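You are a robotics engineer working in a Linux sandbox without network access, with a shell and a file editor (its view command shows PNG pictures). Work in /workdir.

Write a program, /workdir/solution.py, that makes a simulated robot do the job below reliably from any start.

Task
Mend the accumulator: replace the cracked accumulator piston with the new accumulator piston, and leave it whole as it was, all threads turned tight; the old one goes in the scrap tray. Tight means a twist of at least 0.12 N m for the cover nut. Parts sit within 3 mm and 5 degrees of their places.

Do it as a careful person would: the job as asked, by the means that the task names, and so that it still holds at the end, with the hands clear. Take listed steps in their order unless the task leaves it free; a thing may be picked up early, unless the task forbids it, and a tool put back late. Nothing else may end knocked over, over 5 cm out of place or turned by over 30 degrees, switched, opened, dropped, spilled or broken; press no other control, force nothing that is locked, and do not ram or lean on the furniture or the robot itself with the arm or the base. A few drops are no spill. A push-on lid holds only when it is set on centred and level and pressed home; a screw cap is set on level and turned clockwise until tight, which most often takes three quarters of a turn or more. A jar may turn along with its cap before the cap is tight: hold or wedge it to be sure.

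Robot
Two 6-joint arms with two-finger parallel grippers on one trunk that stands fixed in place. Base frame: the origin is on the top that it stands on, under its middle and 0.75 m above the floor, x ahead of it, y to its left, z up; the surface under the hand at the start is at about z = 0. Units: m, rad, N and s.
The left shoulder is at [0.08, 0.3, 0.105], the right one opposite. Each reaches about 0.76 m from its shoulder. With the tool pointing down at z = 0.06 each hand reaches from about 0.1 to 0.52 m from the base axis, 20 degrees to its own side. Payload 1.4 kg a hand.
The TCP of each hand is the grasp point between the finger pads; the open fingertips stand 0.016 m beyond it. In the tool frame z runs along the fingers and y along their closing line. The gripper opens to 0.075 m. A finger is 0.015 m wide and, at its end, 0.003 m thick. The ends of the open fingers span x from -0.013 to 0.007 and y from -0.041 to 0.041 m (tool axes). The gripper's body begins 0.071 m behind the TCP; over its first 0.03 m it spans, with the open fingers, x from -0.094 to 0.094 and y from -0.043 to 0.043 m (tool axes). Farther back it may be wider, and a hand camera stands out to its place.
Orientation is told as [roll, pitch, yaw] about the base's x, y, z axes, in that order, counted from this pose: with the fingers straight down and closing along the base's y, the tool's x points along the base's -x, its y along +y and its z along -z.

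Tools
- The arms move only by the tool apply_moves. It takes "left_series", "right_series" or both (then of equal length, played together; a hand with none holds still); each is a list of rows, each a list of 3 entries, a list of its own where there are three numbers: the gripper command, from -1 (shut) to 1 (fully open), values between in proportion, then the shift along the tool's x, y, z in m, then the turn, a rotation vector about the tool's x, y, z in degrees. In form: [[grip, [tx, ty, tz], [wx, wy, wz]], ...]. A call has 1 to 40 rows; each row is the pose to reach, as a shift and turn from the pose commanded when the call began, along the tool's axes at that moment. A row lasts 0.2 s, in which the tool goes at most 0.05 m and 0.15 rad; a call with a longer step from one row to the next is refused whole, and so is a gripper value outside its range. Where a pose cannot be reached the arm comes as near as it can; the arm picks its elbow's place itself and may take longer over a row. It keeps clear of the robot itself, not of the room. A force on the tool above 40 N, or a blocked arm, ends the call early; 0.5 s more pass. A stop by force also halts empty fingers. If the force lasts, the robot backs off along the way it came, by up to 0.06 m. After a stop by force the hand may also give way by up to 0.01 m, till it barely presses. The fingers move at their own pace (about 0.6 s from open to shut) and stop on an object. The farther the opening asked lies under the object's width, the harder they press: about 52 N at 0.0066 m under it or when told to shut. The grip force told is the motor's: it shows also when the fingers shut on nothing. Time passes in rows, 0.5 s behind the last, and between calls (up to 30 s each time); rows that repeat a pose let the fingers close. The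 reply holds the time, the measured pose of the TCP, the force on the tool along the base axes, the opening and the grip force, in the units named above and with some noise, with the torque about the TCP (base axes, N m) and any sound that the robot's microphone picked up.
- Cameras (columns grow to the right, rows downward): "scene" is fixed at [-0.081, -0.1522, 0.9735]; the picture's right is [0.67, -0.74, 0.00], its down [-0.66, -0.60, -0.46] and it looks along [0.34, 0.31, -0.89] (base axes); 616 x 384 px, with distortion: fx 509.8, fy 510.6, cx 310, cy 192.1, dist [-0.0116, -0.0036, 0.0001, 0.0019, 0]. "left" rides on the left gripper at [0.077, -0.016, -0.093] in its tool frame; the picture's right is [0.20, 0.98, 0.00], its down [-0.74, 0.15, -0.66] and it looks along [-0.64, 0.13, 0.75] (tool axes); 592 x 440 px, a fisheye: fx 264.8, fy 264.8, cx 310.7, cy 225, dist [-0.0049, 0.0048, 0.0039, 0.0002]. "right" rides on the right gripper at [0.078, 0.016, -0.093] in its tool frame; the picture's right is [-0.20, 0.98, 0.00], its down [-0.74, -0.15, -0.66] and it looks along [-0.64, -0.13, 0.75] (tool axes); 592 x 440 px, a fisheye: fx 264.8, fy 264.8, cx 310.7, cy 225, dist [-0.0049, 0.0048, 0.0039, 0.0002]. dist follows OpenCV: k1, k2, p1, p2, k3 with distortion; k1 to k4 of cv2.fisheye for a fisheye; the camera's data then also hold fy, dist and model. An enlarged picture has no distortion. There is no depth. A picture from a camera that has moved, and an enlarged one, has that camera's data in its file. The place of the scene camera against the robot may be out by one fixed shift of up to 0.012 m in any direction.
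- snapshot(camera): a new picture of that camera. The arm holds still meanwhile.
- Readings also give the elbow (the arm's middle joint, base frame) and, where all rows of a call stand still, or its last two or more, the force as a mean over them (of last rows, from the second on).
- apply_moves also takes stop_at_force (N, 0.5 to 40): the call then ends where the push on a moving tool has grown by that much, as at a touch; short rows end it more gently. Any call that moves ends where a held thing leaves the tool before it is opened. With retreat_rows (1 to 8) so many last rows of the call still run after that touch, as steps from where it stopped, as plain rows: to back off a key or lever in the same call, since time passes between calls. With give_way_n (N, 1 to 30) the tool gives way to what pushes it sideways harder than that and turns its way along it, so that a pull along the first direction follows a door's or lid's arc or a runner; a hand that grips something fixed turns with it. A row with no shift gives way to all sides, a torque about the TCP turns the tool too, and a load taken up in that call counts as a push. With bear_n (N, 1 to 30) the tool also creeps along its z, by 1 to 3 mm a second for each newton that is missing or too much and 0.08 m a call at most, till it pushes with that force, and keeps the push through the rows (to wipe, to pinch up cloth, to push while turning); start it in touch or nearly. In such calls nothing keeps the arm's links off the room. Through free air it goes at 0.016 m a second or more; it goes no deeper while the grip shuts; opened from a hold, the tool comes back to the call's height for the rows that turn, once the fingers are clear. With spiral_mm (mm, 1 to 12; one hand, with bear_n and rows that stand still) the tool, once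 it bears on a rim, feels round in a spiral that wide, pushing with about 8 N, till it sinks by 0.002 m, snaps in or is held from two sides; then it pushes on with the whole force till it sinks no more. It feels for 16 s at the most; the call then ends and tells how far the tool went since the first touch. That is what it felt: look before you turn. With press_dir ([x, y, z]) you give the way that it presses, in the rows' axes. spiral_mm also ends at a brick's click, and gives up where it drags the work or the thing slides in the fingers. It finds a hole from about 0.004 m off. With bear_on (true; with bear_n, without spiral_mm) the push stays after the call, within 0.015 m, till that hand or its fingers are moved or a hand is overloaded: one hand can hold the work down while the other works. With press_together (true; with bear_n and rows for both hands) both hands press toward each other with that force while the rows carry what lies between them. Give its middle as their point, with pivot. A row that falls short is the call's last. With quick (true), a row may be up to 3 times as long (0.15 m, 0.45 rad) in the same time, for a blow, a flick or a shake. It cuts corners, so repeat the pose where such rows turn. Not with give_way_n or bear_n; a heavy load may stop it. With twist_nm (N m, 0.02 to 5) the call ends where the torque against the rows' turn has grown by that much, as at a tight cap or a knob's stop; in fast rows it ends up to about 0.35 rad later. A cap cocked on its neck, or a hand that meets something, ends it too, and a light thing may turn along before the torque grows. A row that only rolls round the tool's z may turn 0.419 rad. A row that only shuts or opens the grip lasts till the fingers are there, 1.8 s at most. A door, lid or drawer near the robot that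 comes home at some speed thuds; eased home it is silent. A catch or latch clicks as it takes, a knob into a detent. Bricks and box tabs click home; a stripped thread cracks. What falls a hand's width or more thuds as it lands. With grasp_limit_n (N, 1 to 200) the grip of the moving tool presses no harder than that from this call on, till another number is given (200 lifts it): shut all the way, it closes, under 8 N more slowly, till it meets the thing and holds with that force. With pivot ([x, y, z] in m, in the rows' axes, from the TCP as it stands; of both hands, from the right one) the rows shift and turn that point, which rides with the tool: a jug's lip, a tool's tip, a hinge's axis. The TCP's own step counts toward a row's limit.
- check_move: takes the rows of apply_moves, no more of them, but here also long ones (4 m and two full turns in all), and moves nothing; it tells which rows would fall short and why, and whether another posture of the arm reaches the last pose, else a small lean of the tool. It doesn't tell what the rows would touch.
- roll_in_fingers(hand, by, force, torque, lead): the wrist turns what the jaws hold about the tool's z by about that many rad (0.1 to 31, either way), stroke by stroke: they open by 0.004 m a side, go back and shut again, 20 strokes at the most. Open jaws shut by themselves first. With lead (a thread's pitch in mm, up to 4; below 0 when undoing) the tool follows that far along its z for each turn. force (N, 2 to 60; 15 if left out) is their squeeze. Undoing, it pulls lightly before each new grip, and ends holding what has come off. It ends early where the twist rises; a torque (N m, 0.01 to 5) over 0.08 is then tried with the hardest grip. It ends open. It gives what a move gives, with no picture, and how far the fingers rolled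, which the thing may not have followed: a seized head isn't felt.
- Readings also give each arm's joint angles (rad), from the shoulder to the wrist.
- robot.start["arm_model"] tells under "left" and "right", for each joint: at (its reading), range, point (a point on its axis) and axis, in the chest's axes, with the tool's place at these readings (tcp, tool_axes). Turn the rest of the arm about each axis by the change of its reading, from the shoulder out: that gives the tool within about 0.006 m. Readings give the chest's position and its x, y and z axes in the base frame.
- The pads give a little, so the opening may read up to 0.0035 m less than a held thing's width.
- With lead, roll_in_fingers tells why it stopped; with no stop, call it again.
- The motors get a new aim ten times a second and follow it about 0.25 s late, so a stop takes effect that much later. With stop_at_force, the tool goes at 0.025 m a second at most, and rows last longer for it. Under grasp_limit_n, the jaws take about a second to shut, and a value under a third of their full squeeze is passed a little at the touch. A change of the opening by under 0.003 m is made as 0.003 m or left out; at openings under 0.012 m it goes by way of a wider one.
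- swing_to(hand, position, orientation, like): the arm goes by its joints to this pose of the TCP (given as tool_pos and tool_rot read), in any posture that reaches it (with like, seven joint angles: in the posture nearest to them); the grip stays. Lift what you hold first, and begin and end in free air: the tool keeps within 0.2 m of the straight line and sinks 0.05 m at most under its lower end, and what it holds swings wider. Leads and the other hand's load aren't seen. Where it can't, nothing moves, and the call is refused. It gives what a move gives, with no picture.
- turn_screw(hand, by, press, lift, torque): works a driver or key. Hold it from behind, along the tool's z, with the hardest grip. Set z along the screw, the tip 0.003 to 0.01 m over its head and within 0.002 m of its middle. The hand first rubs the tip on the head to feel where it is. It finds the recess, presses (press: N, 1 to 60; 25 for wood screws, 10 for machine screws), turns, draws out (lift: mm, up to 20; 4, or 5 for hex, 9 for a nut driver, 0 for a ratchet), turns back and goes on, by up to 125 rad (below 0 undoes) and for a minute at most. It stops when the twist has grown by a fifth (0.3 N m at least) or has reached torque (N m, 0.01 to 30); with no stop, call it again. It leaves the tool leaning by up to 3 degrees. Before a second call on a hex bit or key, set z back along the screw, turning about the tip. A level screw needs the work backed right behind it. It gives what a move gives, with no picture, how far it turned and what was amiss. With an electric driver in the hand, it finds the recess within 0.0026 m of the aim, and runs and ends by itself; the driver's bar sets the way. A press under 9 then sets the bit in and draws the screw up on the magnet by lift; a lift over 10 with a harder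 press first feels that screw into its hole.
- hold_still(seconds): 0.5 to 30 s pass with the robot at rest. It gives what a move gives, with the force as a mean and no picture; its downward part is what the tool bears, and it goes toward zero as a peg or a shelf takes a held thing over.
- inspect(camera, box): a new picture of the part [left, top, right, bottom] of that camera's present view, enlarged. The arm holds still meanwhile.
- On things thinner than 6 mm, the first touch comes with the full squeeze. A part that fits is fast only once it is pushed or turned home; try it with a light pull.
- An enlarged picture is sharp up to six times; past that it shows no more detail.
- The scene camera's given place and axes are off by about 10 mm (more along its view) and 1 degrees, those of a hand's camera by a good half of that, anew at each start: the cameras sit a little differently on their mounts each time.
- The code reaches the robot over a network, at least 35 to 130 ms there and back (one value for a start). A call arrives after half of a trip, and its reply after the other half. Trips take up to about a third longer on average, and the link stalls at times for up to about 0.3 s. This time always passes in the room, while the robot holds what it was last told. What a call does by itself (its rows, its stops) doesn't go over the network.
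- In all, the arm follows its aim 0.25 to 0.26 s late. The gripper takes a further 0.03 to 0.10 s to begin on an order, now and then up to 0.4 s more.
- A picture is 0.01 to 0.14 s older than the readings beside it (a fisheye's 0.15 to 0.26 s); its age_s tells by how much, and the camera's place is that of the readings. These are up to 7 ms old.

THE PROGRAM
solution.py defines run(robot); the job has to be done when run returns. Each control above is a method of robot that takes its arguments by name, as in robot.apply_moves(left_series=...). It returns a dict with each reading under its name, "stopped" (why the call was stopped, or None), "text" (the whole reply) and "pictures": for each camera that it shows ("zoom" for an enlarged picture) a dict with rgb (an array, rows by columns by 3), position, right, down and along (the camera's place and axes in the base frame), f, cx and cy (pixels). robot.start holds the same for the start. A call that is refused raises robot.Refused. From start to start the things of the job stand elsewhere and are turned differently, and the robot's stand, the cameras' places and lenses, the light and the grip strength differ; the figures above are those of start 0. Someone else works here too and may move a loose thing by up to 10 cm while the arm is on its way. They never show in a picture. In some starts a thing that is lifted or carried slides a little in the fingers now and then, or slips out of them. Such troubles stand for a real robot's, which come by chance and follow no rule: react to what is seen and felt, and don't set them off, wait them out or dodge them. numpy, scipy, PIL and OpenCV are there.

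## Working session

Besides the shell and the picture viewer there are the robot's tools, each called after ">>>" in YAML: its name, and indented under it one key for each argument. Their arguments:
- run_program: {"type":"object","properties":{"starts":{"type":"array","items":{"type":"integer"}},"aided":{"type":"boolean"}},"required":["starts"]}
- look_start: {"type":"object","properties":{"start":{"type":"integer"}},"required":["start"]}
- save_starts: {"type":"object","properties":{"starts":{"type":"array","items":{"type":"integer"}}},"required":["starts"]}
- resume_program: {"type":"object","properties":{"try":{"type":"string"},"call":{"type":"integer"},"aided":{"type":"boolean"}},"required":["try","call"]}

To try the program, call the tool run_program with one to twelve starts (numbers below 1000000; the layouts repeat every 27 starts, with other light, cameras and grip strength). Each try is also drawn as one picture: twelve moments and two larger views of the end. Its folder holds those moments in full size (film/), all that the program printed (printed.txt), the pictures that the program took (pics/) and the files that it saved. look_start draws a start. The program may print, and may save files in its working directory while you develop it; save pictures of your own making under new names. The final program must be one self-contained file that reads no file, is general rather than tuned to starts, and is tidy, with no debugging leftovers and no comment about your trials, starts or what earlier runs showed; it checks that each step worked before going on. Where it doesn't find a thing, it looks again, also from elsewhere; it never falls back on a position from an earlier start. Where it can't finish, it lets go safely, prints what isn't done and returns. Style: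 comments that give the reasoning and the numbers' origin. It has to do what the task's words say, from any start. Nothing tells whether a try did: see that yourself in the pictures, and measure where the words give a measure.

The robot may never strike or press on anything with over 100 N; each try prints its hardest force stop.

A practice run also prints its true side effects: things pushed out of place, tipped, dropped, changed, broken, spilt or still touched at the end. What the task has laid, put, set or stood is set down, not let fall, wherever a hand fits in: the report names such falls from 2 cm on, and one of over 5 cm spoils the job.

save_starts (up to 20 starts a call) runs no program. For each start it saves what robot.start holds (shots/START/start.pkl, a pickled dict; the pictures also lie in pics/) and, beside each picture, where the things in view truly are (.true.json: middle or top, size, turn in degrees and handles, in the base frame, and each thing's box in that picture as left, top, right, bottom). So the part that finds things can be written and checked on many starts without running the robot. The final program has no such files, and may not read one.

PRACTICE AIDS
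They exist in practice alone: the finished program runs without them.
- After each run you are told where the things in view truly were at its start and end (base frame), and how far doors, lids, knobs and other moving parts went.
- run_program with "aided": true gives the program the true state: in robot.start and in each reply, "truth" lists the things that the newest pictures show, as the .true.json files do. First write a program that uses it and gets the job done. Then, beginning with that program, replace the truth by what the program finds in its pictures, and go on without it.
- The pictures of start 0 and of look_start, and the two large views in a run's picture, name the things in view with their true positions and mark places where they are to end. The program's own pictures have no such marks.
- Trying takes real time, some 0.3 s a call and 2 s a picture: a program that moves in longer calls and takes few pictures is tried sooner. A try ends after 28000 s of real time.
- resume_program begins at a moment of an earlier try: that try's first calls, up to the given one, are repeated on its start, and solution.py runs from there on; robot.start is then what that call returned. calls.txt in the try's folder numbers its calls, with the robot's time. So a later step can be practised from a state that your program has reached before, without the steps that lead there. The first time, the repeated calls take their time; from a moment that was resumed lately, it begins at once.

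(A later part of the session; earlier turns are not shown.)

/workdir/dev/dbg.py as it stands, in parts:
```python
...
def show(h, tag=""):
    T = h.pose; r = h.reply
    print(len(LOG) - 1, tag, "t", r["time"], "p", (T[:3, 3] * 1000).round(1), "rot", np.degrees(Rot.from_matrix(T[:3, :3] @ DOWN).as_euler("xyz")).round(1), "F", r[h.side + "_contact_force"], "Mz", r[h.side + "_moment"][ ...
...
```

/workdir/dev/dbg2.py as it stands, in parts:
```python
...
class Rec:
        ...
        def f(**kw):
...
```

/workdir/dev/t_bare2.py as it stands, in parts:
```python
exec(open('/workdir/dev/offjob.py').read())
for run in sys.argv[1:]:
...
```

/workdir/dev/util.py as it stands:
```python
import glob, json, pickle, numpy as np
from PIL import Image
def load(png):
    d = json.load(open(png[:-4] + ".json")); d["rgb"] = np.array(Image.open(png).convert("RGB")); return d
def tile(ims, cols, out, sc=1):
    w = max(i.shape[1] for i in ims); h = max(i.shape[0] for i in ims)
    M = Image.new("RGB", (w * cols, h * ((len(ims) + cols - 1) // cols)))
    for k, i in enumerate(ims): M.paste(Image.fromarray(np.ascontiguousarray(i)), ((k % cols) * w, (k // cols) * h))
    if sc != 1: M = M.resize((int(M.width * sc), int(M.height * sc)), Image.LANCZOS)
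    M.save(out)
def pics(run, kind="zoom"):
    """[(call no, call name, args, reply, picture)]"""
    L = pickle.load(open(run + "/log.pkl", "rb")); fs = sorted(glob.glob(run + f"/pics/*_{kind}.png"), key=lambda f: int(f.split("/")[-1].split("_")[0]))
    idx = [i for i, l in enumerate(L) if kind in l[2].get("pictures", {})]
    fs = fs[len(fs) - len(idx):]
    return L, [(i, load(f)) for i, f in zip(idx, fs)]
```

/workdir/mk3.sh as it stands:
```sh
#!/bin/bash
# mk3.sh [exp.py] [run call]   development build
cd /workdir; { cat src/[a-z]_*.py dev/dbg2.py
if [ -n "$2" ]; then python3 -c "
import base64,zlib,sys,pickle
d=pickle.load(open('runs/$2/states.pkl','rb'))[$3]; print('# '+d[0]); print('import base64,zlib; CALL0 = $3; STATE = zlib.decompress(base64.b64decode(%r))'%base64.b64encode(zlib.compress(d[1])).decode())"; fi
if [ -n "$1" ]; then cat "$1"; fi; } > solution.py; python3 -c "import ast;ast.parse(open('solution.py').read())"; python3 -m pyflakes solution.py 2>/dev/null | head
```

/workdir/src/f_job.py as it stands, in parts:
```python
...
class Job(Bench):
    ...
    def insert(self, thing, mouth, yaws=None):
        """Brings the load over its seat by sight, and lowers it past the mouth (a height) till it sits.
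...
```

>>> run_program:
  starts: [200,201,202,203,204,205,206,207,208,209,210,211]

```text
start 200: the program ran to its end; ended at 1524 s after 950 calls; force stops 0; side effects: none; picture: runs/056_start200/film.png
truly, at the start (base frame, m): new accumulator piston middle [0.108, 0.1, 0.022], turned -155.0 degrees; accumulator cover middle [0.248, 0.08, 0.067], turned -90.0 degrees; cover nut middle [0.288, 0.08, 0.065], turned -90.0 degrees; cover nut middle [0.208, 0.126, 0.065], turned -90.0 degrees; cover nut middle [0.209, 0.034, 0.065], turned -90.0 degrees; scrap tray top [0.179, -0.069, 0.004], turned 64.0 degrees; pump cover middle [0.31, -0.35, 0.012], turned -90.0 degrees; outer rotor middle [0.2, -0.375, 0.006], turned -90.0 degrees; leaflet middle [0.488, 0.11, 0.133], turned -80.0 degrees; leaflet middle [0.564, -0.52, 0.133], turned -90.0 degrees; pump dowel middle [0.355, -0.555, 0.017], turned -90.0 degrees; pump body middle [0.235, -0.52, 0.018], turned -90.0 degrees; pump dowel middle [0.355, -0.595, 0.017], turned -90.0 degrees; inner rotor middle [0.365, 0.6, 0.028], turned -92.0 degrees; scrap tray middle [0.179, -0.069, 0.014], turned 64.0 degrees; pump screw middle [0.355, -0.635, 0.014], turned -90.0 degrees
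truly, at the end (base frame, m): accumulator cover middle [0.248, 0.079, 0.067], turned -90.0 degrees; cover nut middle [0.288, 0.08, 0.064], turned 56.0 degrees; cover nut middle [0.208, 0.126, 0.064], turned 45.0 degrees; cover nut middle [0.208, 0.034, 0.064], turned -80.0 degrees; cracked accumulator piston middle [0.179, -0.072, 0.026], turned -111.0 degrees; scrap tray top [0.179, -0.069, 0.004], turned 64.0 degrees; outer rotor middle [0.2, -0.375, 0.006], turned -90.0 degrees; pump cover middle [0.31, -0.35, 0.012], turned -90.0 degrees; pump body middle [0.235, -0.52, 0.018], turned -90.0 degrees; pump dowel middle [0.355, -0.555, 0.017], turned -90.0 degrees; inner rotor middle [0.365, 0.6, 0.028], turned -92.0 degrees; pump dowel middle [0.355, -0.595, 0.017], turned -90.0 degrees; leaflet middle [0.564, -0.52, 0.133], turned -90.0 degrees; scrap tray middle [0.179, -0.069, 0.014], turned 64.0 degrees; leaflet middle [0.488, 0.11, 0.133], turned -80.0 degrees; cross screwdriver middle [0.24, -0.745, 0.015], turned -110.0 degrees
The accumulator is mended and the cracked piston is in the scrap tray.

start 201: the program ran to its end; ended at 1611 s after 981 calls; force stops 0; side effects: none; picture: runs/056_start201/film.png
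truly, at the start (base frame, m): new accumulator piston middle [0.262, -0.144, 0.022], turned -20.0 degrees; accumulator cover middle [0.298, 0.03, 0.067], turned -90.0 degrees; cover nut middle [0.338, 0.03, 0.065], turned -90.0 degrees; cover nut middle [0.258, 0.076, 0.065], turned -90.0 degrees; cover nut middle [0.259, -0.016, 0.065], turned -90.0 degrees; scrap tray top [0.414, 0.074, 0.004], turned 72.0 degrees; pump cover middle [0.36, -0.4, 0.012], turned -90.0 degrees; outer rotor middle [0.25, -0.425, 0.006], turned -90.0 degrees; scrap tray middle [0.414, 0.074, 0.014], turned 72.0 degrees; inner rotor middle [0.415, 0.55, 0.028], turned -92.0 degrees; pump body middle [0.285, -0.57, 0.018], turned -90.0 degrees; pump dowel middle [0.405, -0.605, 0.017], turned -90.0 degrees; leaflet middle [0.614, -0.57, 0.133], turned -90.0 degrees; leaflet middle [0.608, -0.012, 0.133], turned -91.0 degrees; pump dowel middle [0.405, -0.645, 0.017], turned -90.0 degrees; pump screw middle [0.405, -0.685, 0.014], turned -90.0 degrees
truly, at the end (base frame, m): accumulator cover middle [0.298, 0.03, 0.067], turned -90.0 degrees; cover nut middle [0.338, 0.03, 0.064], turned 53.0 degrees; cover nut middle [0.259, 0.076, 0.064], turned 51.0 degrees; cover nut middle [0.259, -0.016, 0.064], turned 45.0 degrees; cracked accumulator piston middle [0.417, 0.072, 0.026], turned -73.0 degrees; scrap tray top [0.414, 0.074, 0.004], turned 71.0 degrees; outer rotor middle [0.25, -0.425, 0.006], turned -90.0 degrees; pump cover middle [0.36, -0.4, 0.012], turned -90.0 degrees; pump body middle [0.285, -0.57, 0.018], turned -90.0 degrees; inner rotor middle [0.415, 0.55, 0.028], turned -92.0 degrees; pump dowel middle [0.405, -0.605, 0.017], turned -90.0 degrees; pump dowel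 middle [0.405, -0.645, 0.017], turned -90.0 degrees; scrap tray middle [0.414, 0.074, 0.014], turned 71.0 degrees; leaflet middle [0.614, -0.57, 0.133], turned -90.0 degrees; cross screwdriver middle [0.29, -0.795, 0.015], turned -110.0 degrees
The accumulator is mended and the cracked piston is in the scrap tray.

start 202: the program ran to its end; ended at 1447 s after 896 calls; force stops 0; side effects: none; picture: runs/056_start202/film.png
truly, at the start (base frame, m): new accumulator piston middle [0.281, 0.302, 0.022], turned -60.0 degrees; accumulator cover middle [0.298, 0.18, 0.067], turned -90.0 degrees; cover nut middle [0.338, 0.18, 0.065], turned -90.0 degrees; cover nut middle [0.258, 0.226, 0.065], turned -90.0 degrees; cover nut middle [0.259, 0.134, 0.065], turned -90.0 degrees; scrap tray top [0.37, 0.0, 0.004], turned -90.0 degrees; pump cover middle [0.36, -0.25, 0.012], turned -90.0 degrees; leaflet middle [0.567, 0.271, 0.133], turned -86.0 degrees; outer rotor middle [0.25, -0.275, 0.006], turned -90.0 degrees; pump dowel middle [0.405, -0.455, 0.017], turned -90.0 degrees; pump body middle [0.285, -0.42, 0.018], turned -90.0 degrees; pump dowel middle [0.405, -0.495, 0.017], turned -90.0 degrees; leaflet middle [0.614, -0.42, 0.133], turned -90.0 degrees; pump screw middle [0.405, -0.535, 0.014], turned -90.0 degrees; pump screw middle [0.405, -0.575, 0.014], turned -90.0 degrees; scrap tray middle [0.37, 0.0, 0.014], turned -90.0 degrees
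truly, at the end (base frame, m): new accumulator piston middle [0.284, 0.18, 0.05], turned -90.0 degrees; accumulator cover middle [0.299, 0.18, 0.067], turned -90.0 degrees; cover nut middle [0.338, 0.18, 0.064], turned 77.0 degrees; cover nut middle [0.281, 0.249, 0.009], turned 91.0 degrees; cover nut middle [0.358, 0.446, 0.006], turned 45.0 degrees; cracked accumulator piston middle [0.371, 0.0, 0.026], turned -106.0 degrees; scrap tray top [0.37, 0.0, 0.004], turned -90.0 degrees; pump body middle [0.285, -0.42, 0.018], turned -90.0 degrees; outer rotor middle [0.25, -0.275, 0.006], turned -90.0 degrees; pump dowel middle [0.405, -0.455, 0.017], turned -90.0 degrees; pump cover middle [0.36, -0.25, 0.012], turned -90.0 degrees; pump dowel middle [0.405, -0.495, 0.017], turned -90.0 degrees; cross screwdriver middle [0.29, -0.645, 0.015], turned -110.0 degrees; leaflet middle [0.567, 0.271, 0.133], turned -86.0 degrees; inner rotor middle [0.415, 0.7, 0.028], turned -92.0 degrees; leaflet middle [0.614, -0.42, 0.133], turned -90.0 degrees
Beginning anew with the cover nut: it was not met on its stud.
For the left arm, the hand cannot get at the cover nut.
For the right arm, the accumulator is not to be seen.
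For the left arm, the hand cannot get at the cover nut.
For the right arm, the accumulator is not to be seen.
For the left arm, the hand cannot get at the cover nut.
For the right arm, the accumulator is not to be seen.
Stopped while tightening cover nut 2: the cover nut did not get there in seven goes. Not done: tightening cover nut 2; tightening cover nut 3

start 203: the program ran to its end; ended at 1611 s after 971 calls; force stops 0; side effects: none; picture: runs/056_start203/film.png
truly, at the start (base frame, m): new accumulator piston middle [0.125, -0.01, 0.022], turned 149.0 degrees; accumulator cover middle [0.298, 0.03, 0.067], turned -90.0 degrees; cover nut middle [0.338, 0.03, 0.065], turned -90.0 degrees; cover nut middle [0.258, 0.076, 0.065], turned -90.0 degrees; cover nut middle [0.259, -0.016, 0.065], turned -90.0 degrees; scrap tray top [0.332, -0.112, 0.004], turned 47.0 degrees; pump cover middle [0.36, -0.4, 0.012], turned -90.0 degrees; scrap tray middle [0.332, -0.112, 0.014], turned 47.0 degrees; outer rotor middle [0.25, -0.425, 0.006], turned -90.0 degrees; inner rotor middle [0.415, 0.55, 0.028], turned -92.0 degrees; pump body middle [0.285, -0.57, 0.018], turned -90.0 degrees; leaflet middle [0.565, 0.019, 0.133], turned -97.0 degrees; pump dowel middle [0.405, -0.605, 0.017], turned -90.0 degrees; leaflet middle [0.614, -0.57, 0.133], turned -90.0 degrees; pump dowel middle [0.405, -0.645, 0.017], turned -90.0 degrees; pump screw middle [0.405, -0.685, 0.014], turned -90.0 degrees
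truly, at the end (base frame, m): accumulator cover middle [0.298, 0.029, 0.067], turned -90.0 degrees; cover nut middle [0.338, 0.03, 0.064], turned 49.0 degrees; cover nut middle [0.259, 0.076, 0.064], turned 48.0 degrees; cover nut middle [0.259, -0.016, 0.064], turned -78.0 degrees; cracked accumulator piston middle [0.336, -0.117, 0.026], turned -96.0 degrees; scrap tray top [0.332, -0.112, 0.004], turned 47.0 degrees; outer rotor middle [0.25, -0.425, 0.006], turned -90.0 degrees; pump cover middle [0.36, -0.4, 0.012], turned -90.0 degrees; pump body middle [0.285, -0.57, 0.018], turned -90.0 degrees; inner rotor middle [0.415, 0.55, 0.028], turned -92.0 degrees; pump dowel middle [0.405, -0.605, 0.017], turned -90.0 degrees; scrap tray middle [0.332, -0.112, 0.014], turned 47.0 degrees; pump dowel middle [0.405, -0.645, 0.017], turned -90.0 degrees; pump screw middle [0.405, -0.685, 0.014], turned -90.0 degrees; leaflet middle [0.614, -0.57, 0.133], turned -90.0 degrees; cross screwdriver middle [0.29, -0.795, 0.015], turned -110.0 degrees
The accumulator is mended and the cracked piston is in the scrap tray.

start 204: the program ran to its end; ended at 1627 s after 965 calls; force stops 0; side effects: none; picture: runs/056_start204/film.png
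truly, at the start (base frame, m): new accumulator piston middle [0.302, 0.182, 0.022], turned -45.0 degrees; accumulator cover middle [0.248, 0.08, 0.067], turned -90.0 degrees; cover nut middle [0.288, 0.08, 0.065], turned -90.0 degrees; cover nut middle [0.208, 0.126, 0.065], turned -90.0 degrees; cover nut middle [0.209, 0.034, 0.065], turned -90.0 degrees; scrap tray top [0.325, -0.026, 0.004], turned -175.0 degrees; pump cover middle [0.31, -0.35, 0.012], turned -90.0 degrees; outer rotor middle [0.2, -0.375, 0.006], turned -90.0 degrees; leaflet middle [0.564, -0.52, 0.133], turned -90.0 degrees; pump dowel middle [0.355, -0.555, 0.017], turned -90.0 degrees; pump body middle [0.235, -0.52, 0.018], turned -90.0 degrees; scrap tray middle [0.325, -0.026, 0.014], turned -175.0 degrees; leaflet middle [0.542, -0.015, 0.133], turned -90.0 degrees; pump dowel middle [0.355, -0.595, 0.017], turned -90.0 degrees; inner rotor middle [0.365, 0.6, 0.028], turned -92.0 degrees; pump screw middle [0.355, -0.635, 0.014], turned -90.0 degrees
truly, at the end (base frame, m): new accumulator piston middle [0.235, 0.08, 0.05], turned -71.0 degrees; accumulator cover middle [0.249, 0.08, 0.067], turned -90.0 degrees; cover nut middle [0.288, 0.08, 0.064], turned 55.0 degrees; cover nut middle [0.209, 0.126, 0.064], turned 52.0 degrees; cover nut middle [0.208, 0.034, 0.064], turned -74.0 degrees; cracked accumulator piston middle [0.327, -0.028, 0.026], turned -89.0 degrees; scrap tray top [0.325, -0.026, 0.004], turned -175.0 degrees; outer rotor middle [0.2, -0.375, 0.006], turned -90.0 degrees; pump cover middle [0.31, -0.35, 0.012], turned -90.0 degrees; pump body middle [0.235, -0.52, 0.018], turned -90.0 degrees; pump dowel middle [0.355, -0.555, 0.017], turned -90.0 degrees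; pump dowel middle [0.355, -0.595, 0.017], turned -90.0 degrees; inner rotor middle [0.365, 0.6, 0.028], turned -92.0 degrees; leaflet middle [0.564, -0.52, 0.133], turned -90.0 degrees; cross screwdriver middle [0.24, -0.745, 0.015], turned -110.0 degrees; scrap tray middle [0.325, -0.026, 0.014], turned -175.0 degrees
The accumulator is mended and the cracked piston is in the scrap tray.

start 205: the program ran to its end; ended at 1638 s after 966 calls; force stops 0; side effects: none; picture: runs/056_start205/film.png
truly, at the start (base frame, m): new accumulator piston middle [0.194, 0.072, 0.022], turned -153.0 degrees; accumulator cover middle [0.248, 0.18, 0.067], turned -90.0 degrees; cover nut middle [0.288, 0.18, 0.065], turned -90.0 degrees; cover nut middle [0.208, 0.226, 0.065], turned -90.0 degrees; cover nut middle [0.209, 0.134, 0.065], turned -90.0 degrees; scrap tray top [0.366, 0.223, 0.004], turned -70.0 degrees; scrap tray middle [0.366, 0.223, 0.014], turned -70.0 degrees; pump cover middle [0.31, -0.25, 0.012], turned -90.0 degrees; leaflet middle [0.562, 0.242, 0.133], turned -91.0 degrees; pump dowel middle [0.355, -0.455, 0.017], turned -90.0 degrees; leaflet middle [0.564, -0.42, 0.133], turned -90.0 degrees; outer rotor middle [0.2, -0.275, 0.006], turned -90.0 degrees; pump dowel middle [0.355, -0.495, 0.017], turned -90.0 degrees; pump body middle [0.235, -0.42, 0.018], turned -90.0 degrees; pump screw middle [0.355, -0.535, 0.014], turned -90.0 degrees; pump screw middle [0.355, -0.575, 0.014], turned -90.0 degrees
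truly, at the end (base frame, m): accumulator cover middle [0.248, 0.18, 0.067], turned -90.0 degrees; cover nut middle [0.288, 0.18, 0.064], turned 73.0 degrees; cover nut middle [0.209, 0.226, 0.064], turned 76.0 degrees; cover nut middle [0.209, 0.134, 0.064], turned 50.0 degrees; cracked accumulator piston middle [0.366, 0.222, 0.026], turned -70.0 degrees; scrap tray top [0.366, 0.223, 0.004], turned -70.0 degrees; pump body middle [0.235, -0.42, 0.018], turned -90.0 degrees; outer rotor middle [0.2, -0.275, 0.006], turned -90.0 degrees; pump dowel middle [0.355, -0.455, 0.017], turned -90.0 degrees; pump dowel middle [0.355, -0.495, 0.017], turned -90.0 degrees; pump cover middle [0.31, -0.25, 0.012], turned -90.0 degrees; scrap tray middle [0.366, 0.223, 0.014], turned -70.0 degrees; cross screwdriver middle [0.24, -0.645, 0.015], turned -110.0 degrees; leaflet middle [0.564, -0.42, 0.133], turned -90.0 degrees; leaflet middle [0.562, 0.242, 0.133], turned -91.0 degrees; inner rotor middle [0.365, 0.7, 0.028], turned -92.0 degrees
The accumulator is mended and the cracked piston is in the scrap tray.

start 206: the program ran to its end; ended at 1605 s after 975 calls; force stops 0; side effects: none; picture: runs/056_start206/film.png
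truly, at the start (base frame, m): new accumulator piston middle [0.14, 0.104, 0.022], turned -107.0 degrees; accumulator cover middle [0.298, 0.18, 0.067], turned -90.0 degrees; cover nut middle [0.338, 0.18, 0.065], turned -90.0 degrees; cover nut middle [0.258, 0.226, 0.065], turned -90.0 degrees; cover nut middle [0.259, 0.134, 0.065], turned -90.0 degrees; scrap tray top [0.37, 0.0, 0.004], turned -90.0 degrees; pump cover middle [0.36, -0.25, 0.012], turned -90.0 degrees; outer rotor middle [0.25, -0.275, 0.006], turned -90.0 degrees; pump dowel middle [0.405, -0.455, 0.017], turned -90.0 degrees; pump body middle [0.285, -0.42, 0.018], turned -90.0 degrees; pump dowel middle [0.405, -0.495, 0.017], turned -90.0 degrees; leaflet middle [0.614, -0.42, 0.133], turned -90.0 degrees; pump screw middle [0.405, -0.535, 0.014], turned -90.0 degrees; leaflet middle [0.601, 0.116, 0.133], turned -88.0 degrees; pump screw middle [0.405, -0.575, 0.014], turned -90.0 degrees; scrap tray middle [0.37, 0.0, 0.014], turned -90.0 degrees
truly, at the end (base frame, m): accumulator cover middle [0.298, 0.18, 0.067], turned -90.0 degrees; cover nut middle [0.338, 0.18, 0.064], turned 77.0 degrees; cover nut middle [0.259, 0.226, 0.064], turned 81.0 degrees; cover nut middle [0.258, 0.134, 0.064], turned 53.0 degrees; cracked accumulator piston middle [0.369, 0.003, 0.026], turned -106.0 degrees; scrap tray top [0.37, 0.0, 0.004], turned -90.0 degrees; pump body middle [0.285, -0.42, 0.018], turned -90.0 degrees; outer rotor middle [0.25, -0.275, 0.006], turned -90.0 degrees; pump dowel middle [0.405, -0.455, 0.017], turned -90.0 degrees; pump dowel middle [0.405, -0.495, 0.017], turned -90.0 degrees; pump cover middle [0.36, -0.25, 0.012], turned -90.0 degrees; cross screwdriver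 middle [0.29, -0.645, 0.015], turned -110.0 degrees; leaflet middle [0.614, -0.42, 0.133], turned -90.0 degrees; inner rotor middle [0.415, 0.7, 0.028], turned -92.0 degrees
The accumulator is mended and the cracked piston is in the scrap tray.

start 207: the program ran to its end; ended at 2183 s after 1469 calls; force stops 0; side effects: none; picture: runs/056_start207/film.png
truly, at the start (base frame, m): new accumulator piston middle [0.188, 0.009, 0.022], turned -141.0 degrees; accumulator cover middle [0.198, 0.18, 0.067], turned -90.0 degrees; cover nut middle [0.238, 0.18, 0.065], turned -90.0 degrees; cover nut middle [0.158, 0.226, 0.065], turned -90.0 degrees; cover nut middle [0.159, 0.134, 0.065], turned -90.0 degrees; scrap tray top [0.301, 0.101, 0.004], turned -93.0 degrees; leaflet middle [0.514, -0.42, 0.133], turned -90.0 degrees; pump cover middle [0.26, -0.25, 0.012], turned -90.0 degrees; pump dowel middle [0.305, -0.455, 0.017], turned -90.0 degrees; scrap tray middle [0.301, 0.101, 0.014], turned -93.0 degrees; leaflet middle [0.518, 0.083, 0.133], turned -91.0 degrees; pump dowel middle [0.305, -0.495, 0.017], turned -90.0 degrees; pump body middle [0.185, -0.42, 0.018], turned -90.0 degrees; outer rotor middle [0.15, -0.275, 0.006], turned -90.0 degrees; pump screw middle [0.305, -0.535, 0.014], turned -90.0 degrees; pump screw middle [0.305, -0.575, 0.014], turned -90.0 degrees
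truly, at the end (base frame, m): accumulator cover middle [0.198, 0.18, 0.067], turned -90.0 degrees; cover nut middle [0.238, 0.18, 0.064], turned 68.0 degrees; cover nut middle [0.158, 0.226, 0.064], turned 66.0 degrees; cover nut middle [0.159, 0.134, 0.064], turned 38.0 degrees; cracked accumulator piston middle [0.301, 0.102, 0.026], turned -89.0 degrees; scrap tray top [0.301, 0.101, 0.004], turned -93.0 degrees; pump body middle [0.185, -0.42, 0.018], turned -90.0 degrees; pump dowel middle [0.305, -0.455, 0.017], turned -90.0 degrees; pump dowel middle [0.305, -0.495, 0.017], turned -90.0 degrees; pump screw middle [0.305, -0.535, 0.014], turned -90.0 degrees; outer rotor middle [0.15, -0.275, 0.006], turned -90.0 degrees; pump cover middle [0.26, -0.25, 0.012], turned -90.0 degrees; pump screw middle [0.305, -0.575, 0.014], turned -90.0 degrees; leaflet middle [0.514, -0.42, 0.133], turned -90.0 degrees; cross screwdriver middle [0.19, -0.645, 0.015], turned -110.0 degrees; scrap tray middle [0.301, 0.101, 0.014], turned -93.0 degrees
Beginning anew with the spring: it does not sit in its place.
The accumulator is mended and the cracked piston is in the scrap tray.

start 208: the program ran to its end; ended at 1700 s after 1045 calls; force stops 0; side effects: none; picture: runs/056_start208/film.png
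truly, at the start (base frame, m): new accumulator piston middle [0.114, -0.047, 0.022], turned -13.0 degrees; accumulator cover middle [0.248, -0.02, 0.067], turned -90.0 degrees; cover nut middle [0.288, -0.02, 0.065], turned -90.0 degrees; cover nut middle [0.208, 0.026, 0.065], turned -90.0 degrees; cover nut middle [0.209, -0.066, 0.065], turned -90.0 degrees; scrap tray top [0.32, -0.2, 0.004], turned -90.0 degrees; scrap tray middle [0.32, -0.2, 0.014], turned -90.0 degrees; pump cover middle [0.31, -0.45, 0.012], turned -90.0 degrees; inner rotor middle [0.365, 0.5, 0.028], turned -92.0 degrees; leaflet middle [0.525, 0.037, 0.133], turned -86.0 degrees; outer rotor middle [0.2, -0.475, 0.006], turned -90.0 degrees; leaflet middle [0.564, -0.62, 0.133], turned -90.0 degrees; pump dowel middle [0.355, -0.655, 0.017], turned -90.0 degrees; pump body middle [0.235, -0.62, 0.018], turned -90.0 degrees; pump dowel middle [0.355, -0.695, 0.017], turned -90.0 degrees
truly, at the end (base frame, m): accumulator cover middle [0.248, -0.021, 0.067], turned -90.0 degrees; cover nut middle [0.288, -0.02, 0.064], turned 90.0 degrees; cover nut middle [0.209, 0.026, 0.064], turned 46.0 degrees; cover nut middle [0.209, -0.066, 0.064], turned -87.0 degrees; cracked accumulator piston middle [0.32, -0.201, 0.026], turned -125.0 degrees; scrap tray top [0.32, -0.2, 0.004], turned -90.0 degrees; outer rotor middle [0.2, -0.475, 0.006], turned -90.0 degrees; pump cover middle [0.31, -0.45, 0.012], turned -90.0 degrees; inner rotor middle [0.365, 0.5, 0.028], turned -92.0 degrees; pump body middle [0.235, -0.62, 0.018], turned -90.0 degrees; scrap tray middle [0.32, -0.2, 0.014], turned -90.0 degrees; pump dowel middle [0.355, -0.655, 0.017], turned -90.0 degrees; pump dowel middle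 [0.355, -0.695, 0.017], turned -90.0 degrees; leaflet middle [0.564, -0.62, 0.133], turned -90.0 degrees
The accumulator is mended and the cracked piston is in the scrap tray.

start 209: the program ran to its end; ended at 1626 s after 1011 calls; force stops 0; side effects: none; picture: runs/056_start209/film.png
truly, at the start (base frame, m): new accumulator piston middle [0.213, -0.033, 0.022], turned -52.0 degrees; accumulator cover middle [0.298, 0.18, 0.067], turned -90.0 degrees; cover nut middle [0.338, 0.18, 0.065], turned -90.0 degrees; cover nut middle [0.258, 0.226, 0.065], turned -90.0 degrees; cover nut middle [0.259, 0.134, 0.065], turned -90.0 degrees; scrap tray top [0.418, 0.163, 0.004], turned -23.0 degrees; pump cover middle [0.36, -0.25, 0.012], turned -90.0 degrees; scrap tray middle [0.418, 0.163, 0.014], turned -23.0 degrees; outer rotor middle [0.25, -0.275, 0.006], turned -90.0 degrees; pump dowel middle [0.405, -0.455, 0.017], turned -90.0 degrees; pump body middle [0.285, -0.42, 0.018], turned -90.0 degrees; pump dowel middle [0.405, -0.495, 0.017], turned -90.0 degrees; leaflet middle [0.614, 0.18, 0.133], turned -90.0 degrees; leaflet middle [0.614, -0.42, 0.133], turned -90.0 degrees; pump screw middle [0.405, -0.535, 0.014], turned -90.0 degrees; pump screw middle [0.405, -0.575, 0.014], turned -90.0 degrees
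truly, at the end (base frame, m): accumulator cover middle [0.298, 0.18, 0.067], turned -90.0 degrees; cover nut middle [0.338, 0.18, 0.064], turned 74.0 degrees; cover nut middle [0.259, 0.226, 0.064], turned 81.0 degrees; cover nut middle [0.259, 0.134, 0.064], turned 61.0 degrees; cracked accumulator piston middle [0.419, 0.164, 0.026], turned -83.0 degrees; scrap tray top [0.418, 0.163, 0.004], turned -23.0 degrees; pump body middle [0.285, -0.42, 0.018], turned -90.0 degrees; outer rotor middle [0.25, -0.275, 0.006], turned -90.0 degrees; pump dowel middle [0.405, -0.455, 0.017], turned -90.0 degrees; pump dowel middle [0.405, -0.495, 0.017], turned -90.0 degrees; pump cover middle [0.36, -0.25, 0.012], turned -90.0 degrees; cross screwdriver middle [0.29, -0.645, 0.015], turned -110.0 degrees; scrap tray middle [0.418, 0.163, 0.014], turned -23.0 degrees; leaflet middle [0.614, -0.42, 0.133], turned -90.0 degrees; inner rotor middle [0.415, 0.7, 0.028], turned -92.0 degrees; leaflet middle [0.614, 0.18, 0.133], turned -90.0 degrees
The accumulator is mended and the cracked piston is in the scrap tray.

start 210: the program ran to its end; ended at 1705 s after 988 calls; force stops 0; side effects: none; picture: runs/056_start210/film.png
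truly, at the start (base frame, m): new accumulator piston middle [0.155, 0.006, 0.022], turned 48.0 degrees; accumulator cover middle [0.298, 0.03, 0.067], turned -90.0 degrees; cover nut middle [0.338, 0.03, 0.065], turned -90.0 degrees; cover nut middle [0.258, 0.076, 0.065], turned -90.0 degrees; cover nut middle [0.259, -0.016, 0.065], turned -90.0 degrees; scrap tray top [0.411, -0.011, 0.004], turned 131.0 degrees; pump cover middle [0.36, -0.4, 0.012], turned -90.0 degrees; outer rotor middle [0.25, -0.425, 0.006], turned -90.0 degrees; inner rotor middle [0.415, 0.55, 0.028], turned -92.0 degrees; scrap tray middle [0.411, -0.011, 0.014], turned 131.0 degrees; pump body middle [0.285, -0.57, 0.018], turned -90.0 degrees; pump dowel middle [0.405, -0.605, 0.017], turned -90.0 degrees; leaflet middle [0.614, -0.57, 0.133], turned -90.0 degrees; leaflet middle [0.613, 0.002, 0.133], turned -91.0 degrees; pump dowel middle [0.405, -0.645, 0.017], turned -90.0 degrees; pump screw middle [0.405, -0.685, 0.014], turned -90.0 degrees
truly, at the end (base frame, m): accumulator cover middle [0.298, 0.03, 0.067], turned -90.0 degrees; cover nut middle [0.338, 0.03, 0.064], turned 51.0 degrees; cover nut middle [0.259, 0.076, 0.064], turned 51.0 degrees; cover nut middle [0.259, -0.016, 0.064], turned -79.0 degrees; cracked accumulator piston middle [0.413, -0.014, 0.026], turned -21.0 degrees; scrap tray top [0.411, -0.011, 0.004], turned 131.0 degrees; outer rotor middle [0.25, -0.425, 0.006], turned -90.0 degrees; pump cover middle [0.36, -0.4, 0.012], turned -90.0 degrees; pump body middle [0.285, -0.57, 0.018], turned -90.0 degrees; inner rotor middle [0.415, 0.55, 0.028], turned -92.0 degrees; pump dowel middle [0.405, -0.605, 0.017], turned -90.0 degrees; pump dowel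 middle [0.405, -0.645, 0.017], turned -90.0 degrees; leaflet middle [0.614, -0.57, 0.133], turned -90.0 degrees; cross screwdriver middle [0.29, -0.795, 0.015], turned -110.0 degrees
Beginning anew with the cover: it slipped from the fingers.
The accumulator is mended and the cracked piston is in the scrap tray.

start 211: the program ran to its end; ended at 1607 s after 988 calls; force stops 0; side effects: none; picture: runs/056_start211/film.png
truly, at the start (base frame, m): new accumulator piston middle [0.225, 0.185, 0.022], turned 110.0 degrees; accumulator cover middle [0.298, 0.08, 0.067], turned -90.0 degrees; cover nut middle [0.338, 0.08, 0.065], turned -90.0 degrees; cover nut middle [0.258, 0.126, 0.065], turned -90.0 degrees; cover nut middle [0.259, 0.034, 0.065], turned -90.0 degrees; scrap tray top [0.392, 0.0, 0.004], turned 96.0 degrees; pump cover middle [0.36, -0.35, 0.012], turned -90.0 degrees; outer rotor middle [0.25, -0.375, 0.006], turned -90.0 degrees; pump body middle [0.285, -0.52, 0.018], turned -90.0 degrees; pump dowel middle [0.405, -0.555, 0.017], turned -90.0 degrees; leaflet middle [0.614, -0.52, 0.133], turned -90.0 degrees; scrap tray middle [0.392, 0.0, 0.014], turned 96.0 degrees; pump dowel middle [0.405, -0.595, 0.017], turned -90.0 degrees; inner rotor middle [0.415, 0.6, 0.028], turned -92.0 degrees; leaflet middle [0.578, 0.019, 0.133], turned -94.0 degrees; pump screw middle [0.405, -0.635, 0.014], turned -90.0 degrees
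truly, at the end (base frame, m): new accumulator piston middle [0.285, 0.08, 0.05], turned 102.0 degrees; accumulator cover middle [0.298, 0.079, 0.067], turned -90.0 degrees; cover nut middle [0.338, 0.08, 0.064], turned 61.0 degrees; cover nut middle [0.259, 0.126, 0.064], turned 59.0 degrees; cover nut middle [0.259, 0.034, 0.064], turned 48.0 degrees; cracked accumulator piston middle [0.392, 0.001, 0.026], turned -89.0 degrees; scrap tray top [0.392, 0.0, 0.004], turned 96.0 degrees; outer rotor middle [0.25, -0.375, 0.006], turned -90.0 degrees; pump body middle [0.285, -0.52, 0.018], turned -90.0 degrees; pump cover middle [0.36, -0.35, 0.012], turned -90.0 degrees; pump dowel middle [0.405, -0.555, 0.017], turned -90.0 degrees; pump dowel middle [0.405, -0.595, 0.017], turned -90.0 degrees; inner rotor middle [0.415, 0.6, 0.028], turned -92.0 degrees; cross screwdriver middle [0.29, -0.745, 0.015], turned -110.0 degrees; leaflet middle [0.614, -0.52, 0.133], turned -90.0 degrees
The accumulator is mended and the cracked piston is in the scrap tray.
```

```bash
cd /workdir; ls runs/056_start202 runs/056_start202/pics | head -20; ls runs/056_start202/pics | wc -l; sed -n 1,3p runs/056_start202/calls.txt | cut -c1-250; awk 'NR>=690 && NR<=790' runs/056_start202/calls.txt | cut -c1-150
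```

```text
runs/056_start202:
calls.txt
film
film.png
pics
printed.txt
solution.py

runs/056_start202/pics:
000_left.json
000_left.png
000_right.json
000_right.png
000_scene.json
000_scene.png
010_zoom.json
010_zoom.png
012_zoom.json
012_zoom.png
014_zoom.json
396
1 3.8 s apply_moves
2 7.6 s apply_moves
3 7.8 s check_move
690 1129.8 s apply_moves
691 1130.8 s apply_moves
692 1132.1 s apply_moves
693 1135.1 s apply_moves
694 1136.1 s apply_moves
695 1140.1 s apply_moves
696 1140.2 s inspect
697 1142.0 s apply_moves
698 1143.2 s apply_moves
699 1144.2 s apply_moves
700 1147.2 s apply_moves
701 1148.2 s apply_moves
702 1152.2 s apply_moves
703 1152.3 s inspect
704 1154.1 s apply_moves
705 1155.3 s apply_moves
706 1156.4 s apply_moves
707 1159.4 s apply_moves
708 1160.4 s apply_moves
709 1164.4 s apply_moves
710 1164.5 s inspect
711 1166.2 s apply_moves
712 1167.4 s apply_moves
713 1168.2 s apply_moves
714 1171.2 s apply_moves
715 1172.2 s apply_moves
716 1176.2 s apply_moves
717 1176.3 s inspect
718 1178.1 s apply_moves
719 1179.3 s apply_moves
720 1180.2 s apply_moves
721 1186.3 s apply_moves
722 1187.3 s apply_moves
723 1191.3 s apply_moves
724 1191.4 s inspect
725 1193.2 s apply_moves
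726 1194.4 s apply_moves
727 1196.0 s apply_moves
728 1198.0 s apply_moves
729 1199.2 s apply_moves
730 1200.4 s apply_moves
731 1201.4 s apply_moves
732 1202.8 s apply_moves
733 1203.6 s swing_to
734 1206.4 s apply_moves
735 1206.5 s inspect
736 1207.2 s check_move
737 1210.6 s apply_moves
738 1210.7 s inspect
739 1212.1 s apply_moves
740 1212.2 s check_move
741 1215.0 s apply_moves
742 1215.1 s inspect
743 1217.8 s apply_moves
744 1217.9 s inspect
745 1220.2 s apply_moves
746 1221.9 s apply_moves
747 1222.7 s apply_moves
748 1224.5 s apply_moves
749 1224.6 s check_move
750 1224.7 s check_move
751 1228.7 s apply_moves
752 1228.8 s inspect
753 1231.5 s apply_moves
754 1233.3 s apply_moves
755 1235.1 s apply_moves
756 1235.2 s inspect
757 1237.5 s apply_moves
758 1239.3 s apply_moves
759 1239.4 s inspect
760 1241.3 s apply_moves
761 1242.5 s apply_moves
762 1244.3 s apply_moves
763 1246.1 s apply_moves
764 1247.9 s apply_moves
765 1248.0 s inspect
766 1249.9 s apply_moves
767 1251.1 s apply_moves
768 1251.2 s inspect
769 1254.9 s apply_moves
770 1256.1 s apply_moves
771 1260.1 s apply_moves
772 1260.2 s inspect
773 1262.6 s apply_moves
774 1262.7 s inspect
775 1265.0 s apply_moves
776 1265.1 s inspect
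777 1267.4 s apply_moves
778 1271.2 s apply_moves
779 1271.3 s inspect
780 1272.1 s check_move
781 1274.9 s apply_moves
782 1275.0 s inspect
783 1283.3 s apply_moves
784 1286.6 s apply_moves
785 1286.7 s check_move
786 1287.7 s apply_moves
787 1288.5 s swing_to
788 1291.8 s apply_moves
789 1292.6 s apply_moves
790 1292.7 s inspect
```

```bash
cd /workdir; ls runs/056_start202/pics/*.png | tail -40 | xargs -n1 basename | tr '\n' ' '; cat > dev/view.py <<'E'
import sys; sys.path.insert(0,'/workdir/dev')
from util import *
import cv2
run=sys.argv[1]; ims=[]
for n in sys.argv[2].split(','):
    im=np.array(Image.open(glob.glob(f'/workdir/runs/{run}/pics/{int(n):03d}_*.png')[0]).convert('RGB')); cv2.putText(im,n,(5,25),0,0.8,(0,255,0),2); ims.append(im)
tile(ims,int(sys.argv[3]) if len(sys.argv)>3 else 3,'/workdir/v/show.png',float(sys.argv[4]) if len(sys.argv)>4 else 0.8)
E
python3 dev/view.py 056_start202 752,756,759,765,768,772,774,776,779,782,790 4 0.62
```

```text
862_zoom.png 863_zoom.png 867_zoom.png 868_zoom.png 871_zoom.png 872_zoom.png 875_zoom.png 876_zoom.png 880_zoom.png 885_zoom.png 887_zoom.png 889_zoom.png 893_zoom.png 894_zoom.png 897_zoom.png 898_zoom.png 901_zoom.png 902_zoom.png 905_zoom.png 906_zoom.png 909_zoom.png 910_zoom.png 913_zoom.png 914_zoom.png 919_zoom.png 924_zoom.png 926_zoom.png 928_zoom.png 932_zoom.png 933_zoom.png 936_zoom.png 937_zoom.png 940_zoom.png 941_zoom.png 944_zoom.png 945_zoom.png 948_zoom.png 949_zoom.png 952_zoom.png 953_zoom.png Traceback (most recent call last):
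  File "/workdir/dev/view.py", line 6, in <module>
    im=np.array(Image.open(glob.glob(f'/workdir/runs/{run}/pics/{int(n):03d}_*.png')[0]).convert('RGB')); cv2.putText(im,n,(5,25),0,0.8,(0,255,0),2); ims.append(im)
                           ~~~~~~~~~~~~~~~~~~~~~~~~~~~~~~~~~~~~~~~~~~~~~~~~~~~~~~~~~^^^
IndexError: list index out of range
```

View /workdir/v/show.png

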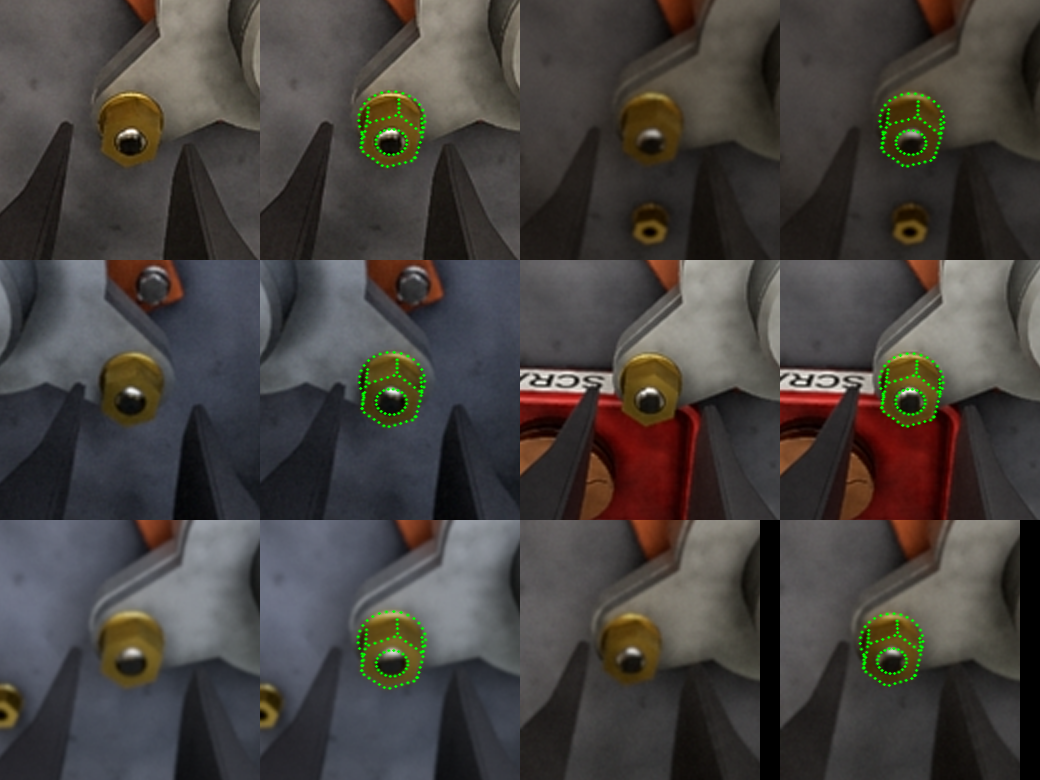

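```bash
cd /workdir; cat > dev/view.py <<'E'
import sys; sys.path.insert(0,'/workdir/dev')
from util import *
import cv2
run='/workdir/runs/'+sys.argv[1]; ims=[]
calls=[int(l.split()[0]) for l in open(run+'/calls.txt') if 'inspect' in l]
fs=sorted(glob.glob(run+'/pics/*_zoom.png'),key=lambda f:int(f.split('/')[-1].split('_')[0])); F=dict(zip(calls,fs)); print(len(calls),len(fs))
for n in sys.argv[2].split(','):
    im=np.array(Image.open(F[int(n)]).convert('RGB')); cv2.putText(im,n,(5,25),0,0.8,(0,255,0),2); ims.append(im)
tile(ims,int(sys.argv[3]) if len(sys.argv)>3 else 3,'/workdir/v/show.png',float(sys.argv[4]) if len(sys.argv)>4 else 0.8)
E
python3 dev/view.py 056_start202 752,756,759,765,768,772,774,776,779,782,790 4 0.62
```

```text
195 195
```

View /workdir/v/show.png

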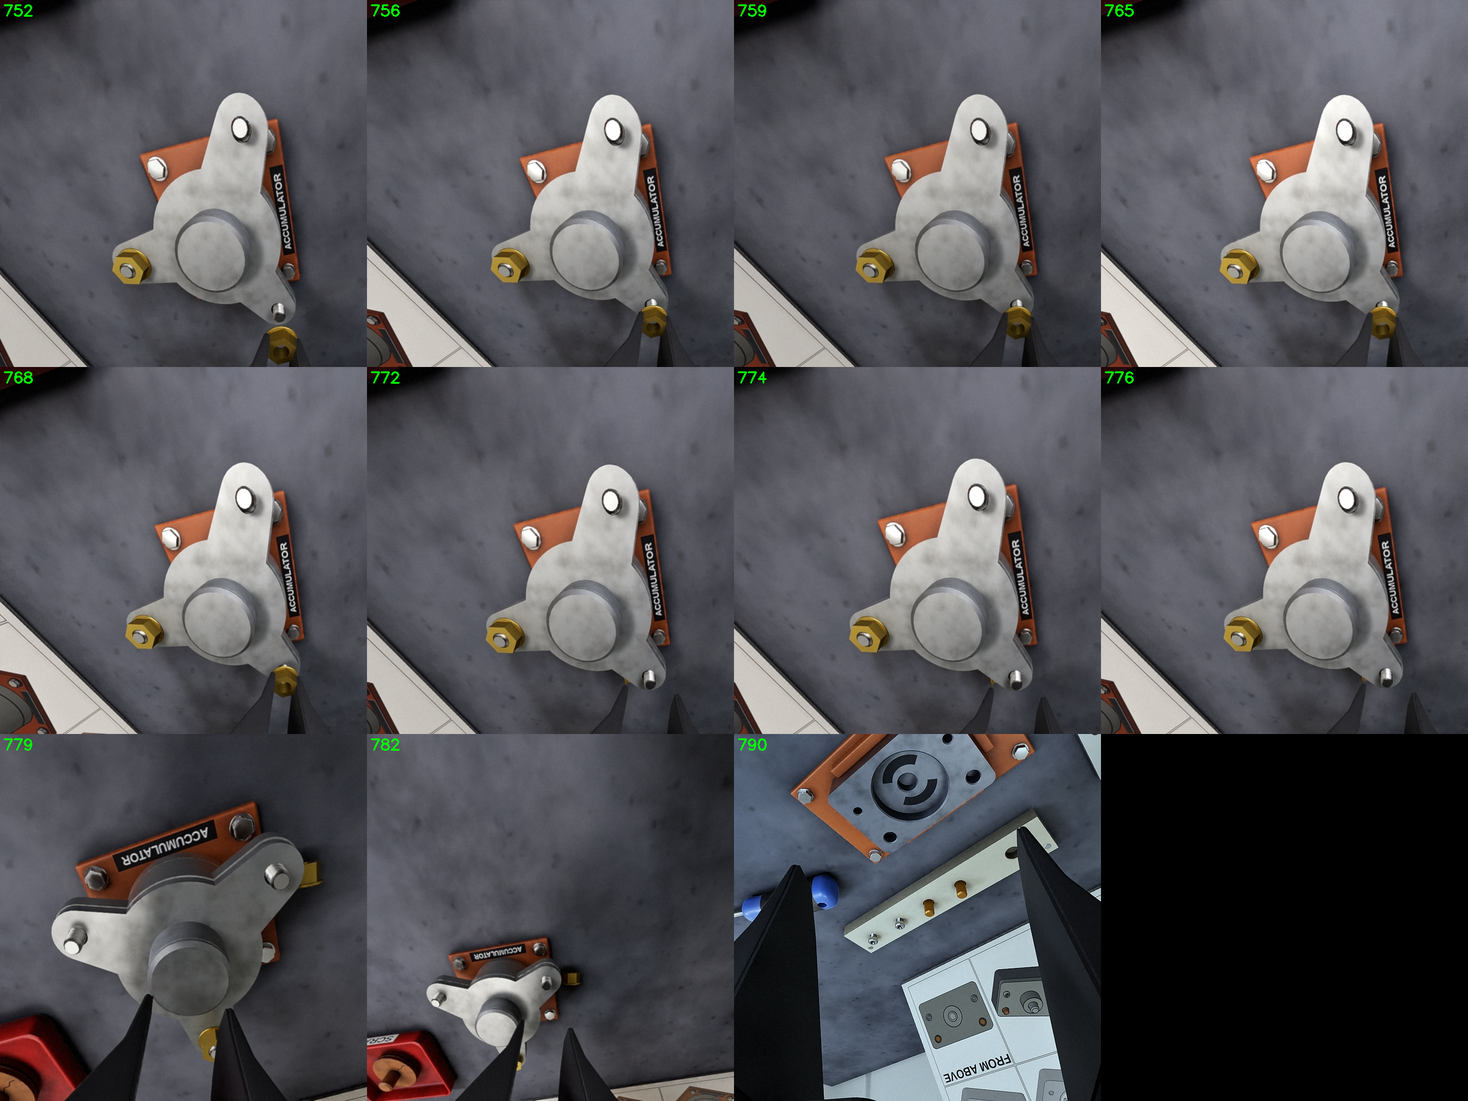

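```bash
cd /workdir; python3 - <<'E'
import sys; sys.path.insert(0,'dev')
from util import *
import cv2
run='runs/056_start202'
calls=[int(l.split()[0]) for l in open(run+'/calls.txt') if 'inspect' in l]
fs=sorted(glob.glob(run+'/pics/*_zoom.png'),key=lambda f:int(f.split('/')[-1].split('_')[0])); F=dict(zip(calls,fs))
ims=[]
for n in (756,759,765,768):
    im=np.array(Image.open(F[n]).convert('RGB'))[440:592,390:530]; im=cv2.resize(im,None,fx=2.5,fy=2.5,interpolation=cv2.INTER_CUBIC); ims.append(im)
tile(ims,4,'v/show.png')
E
./mk3.sh
```

```text
(no output)
```

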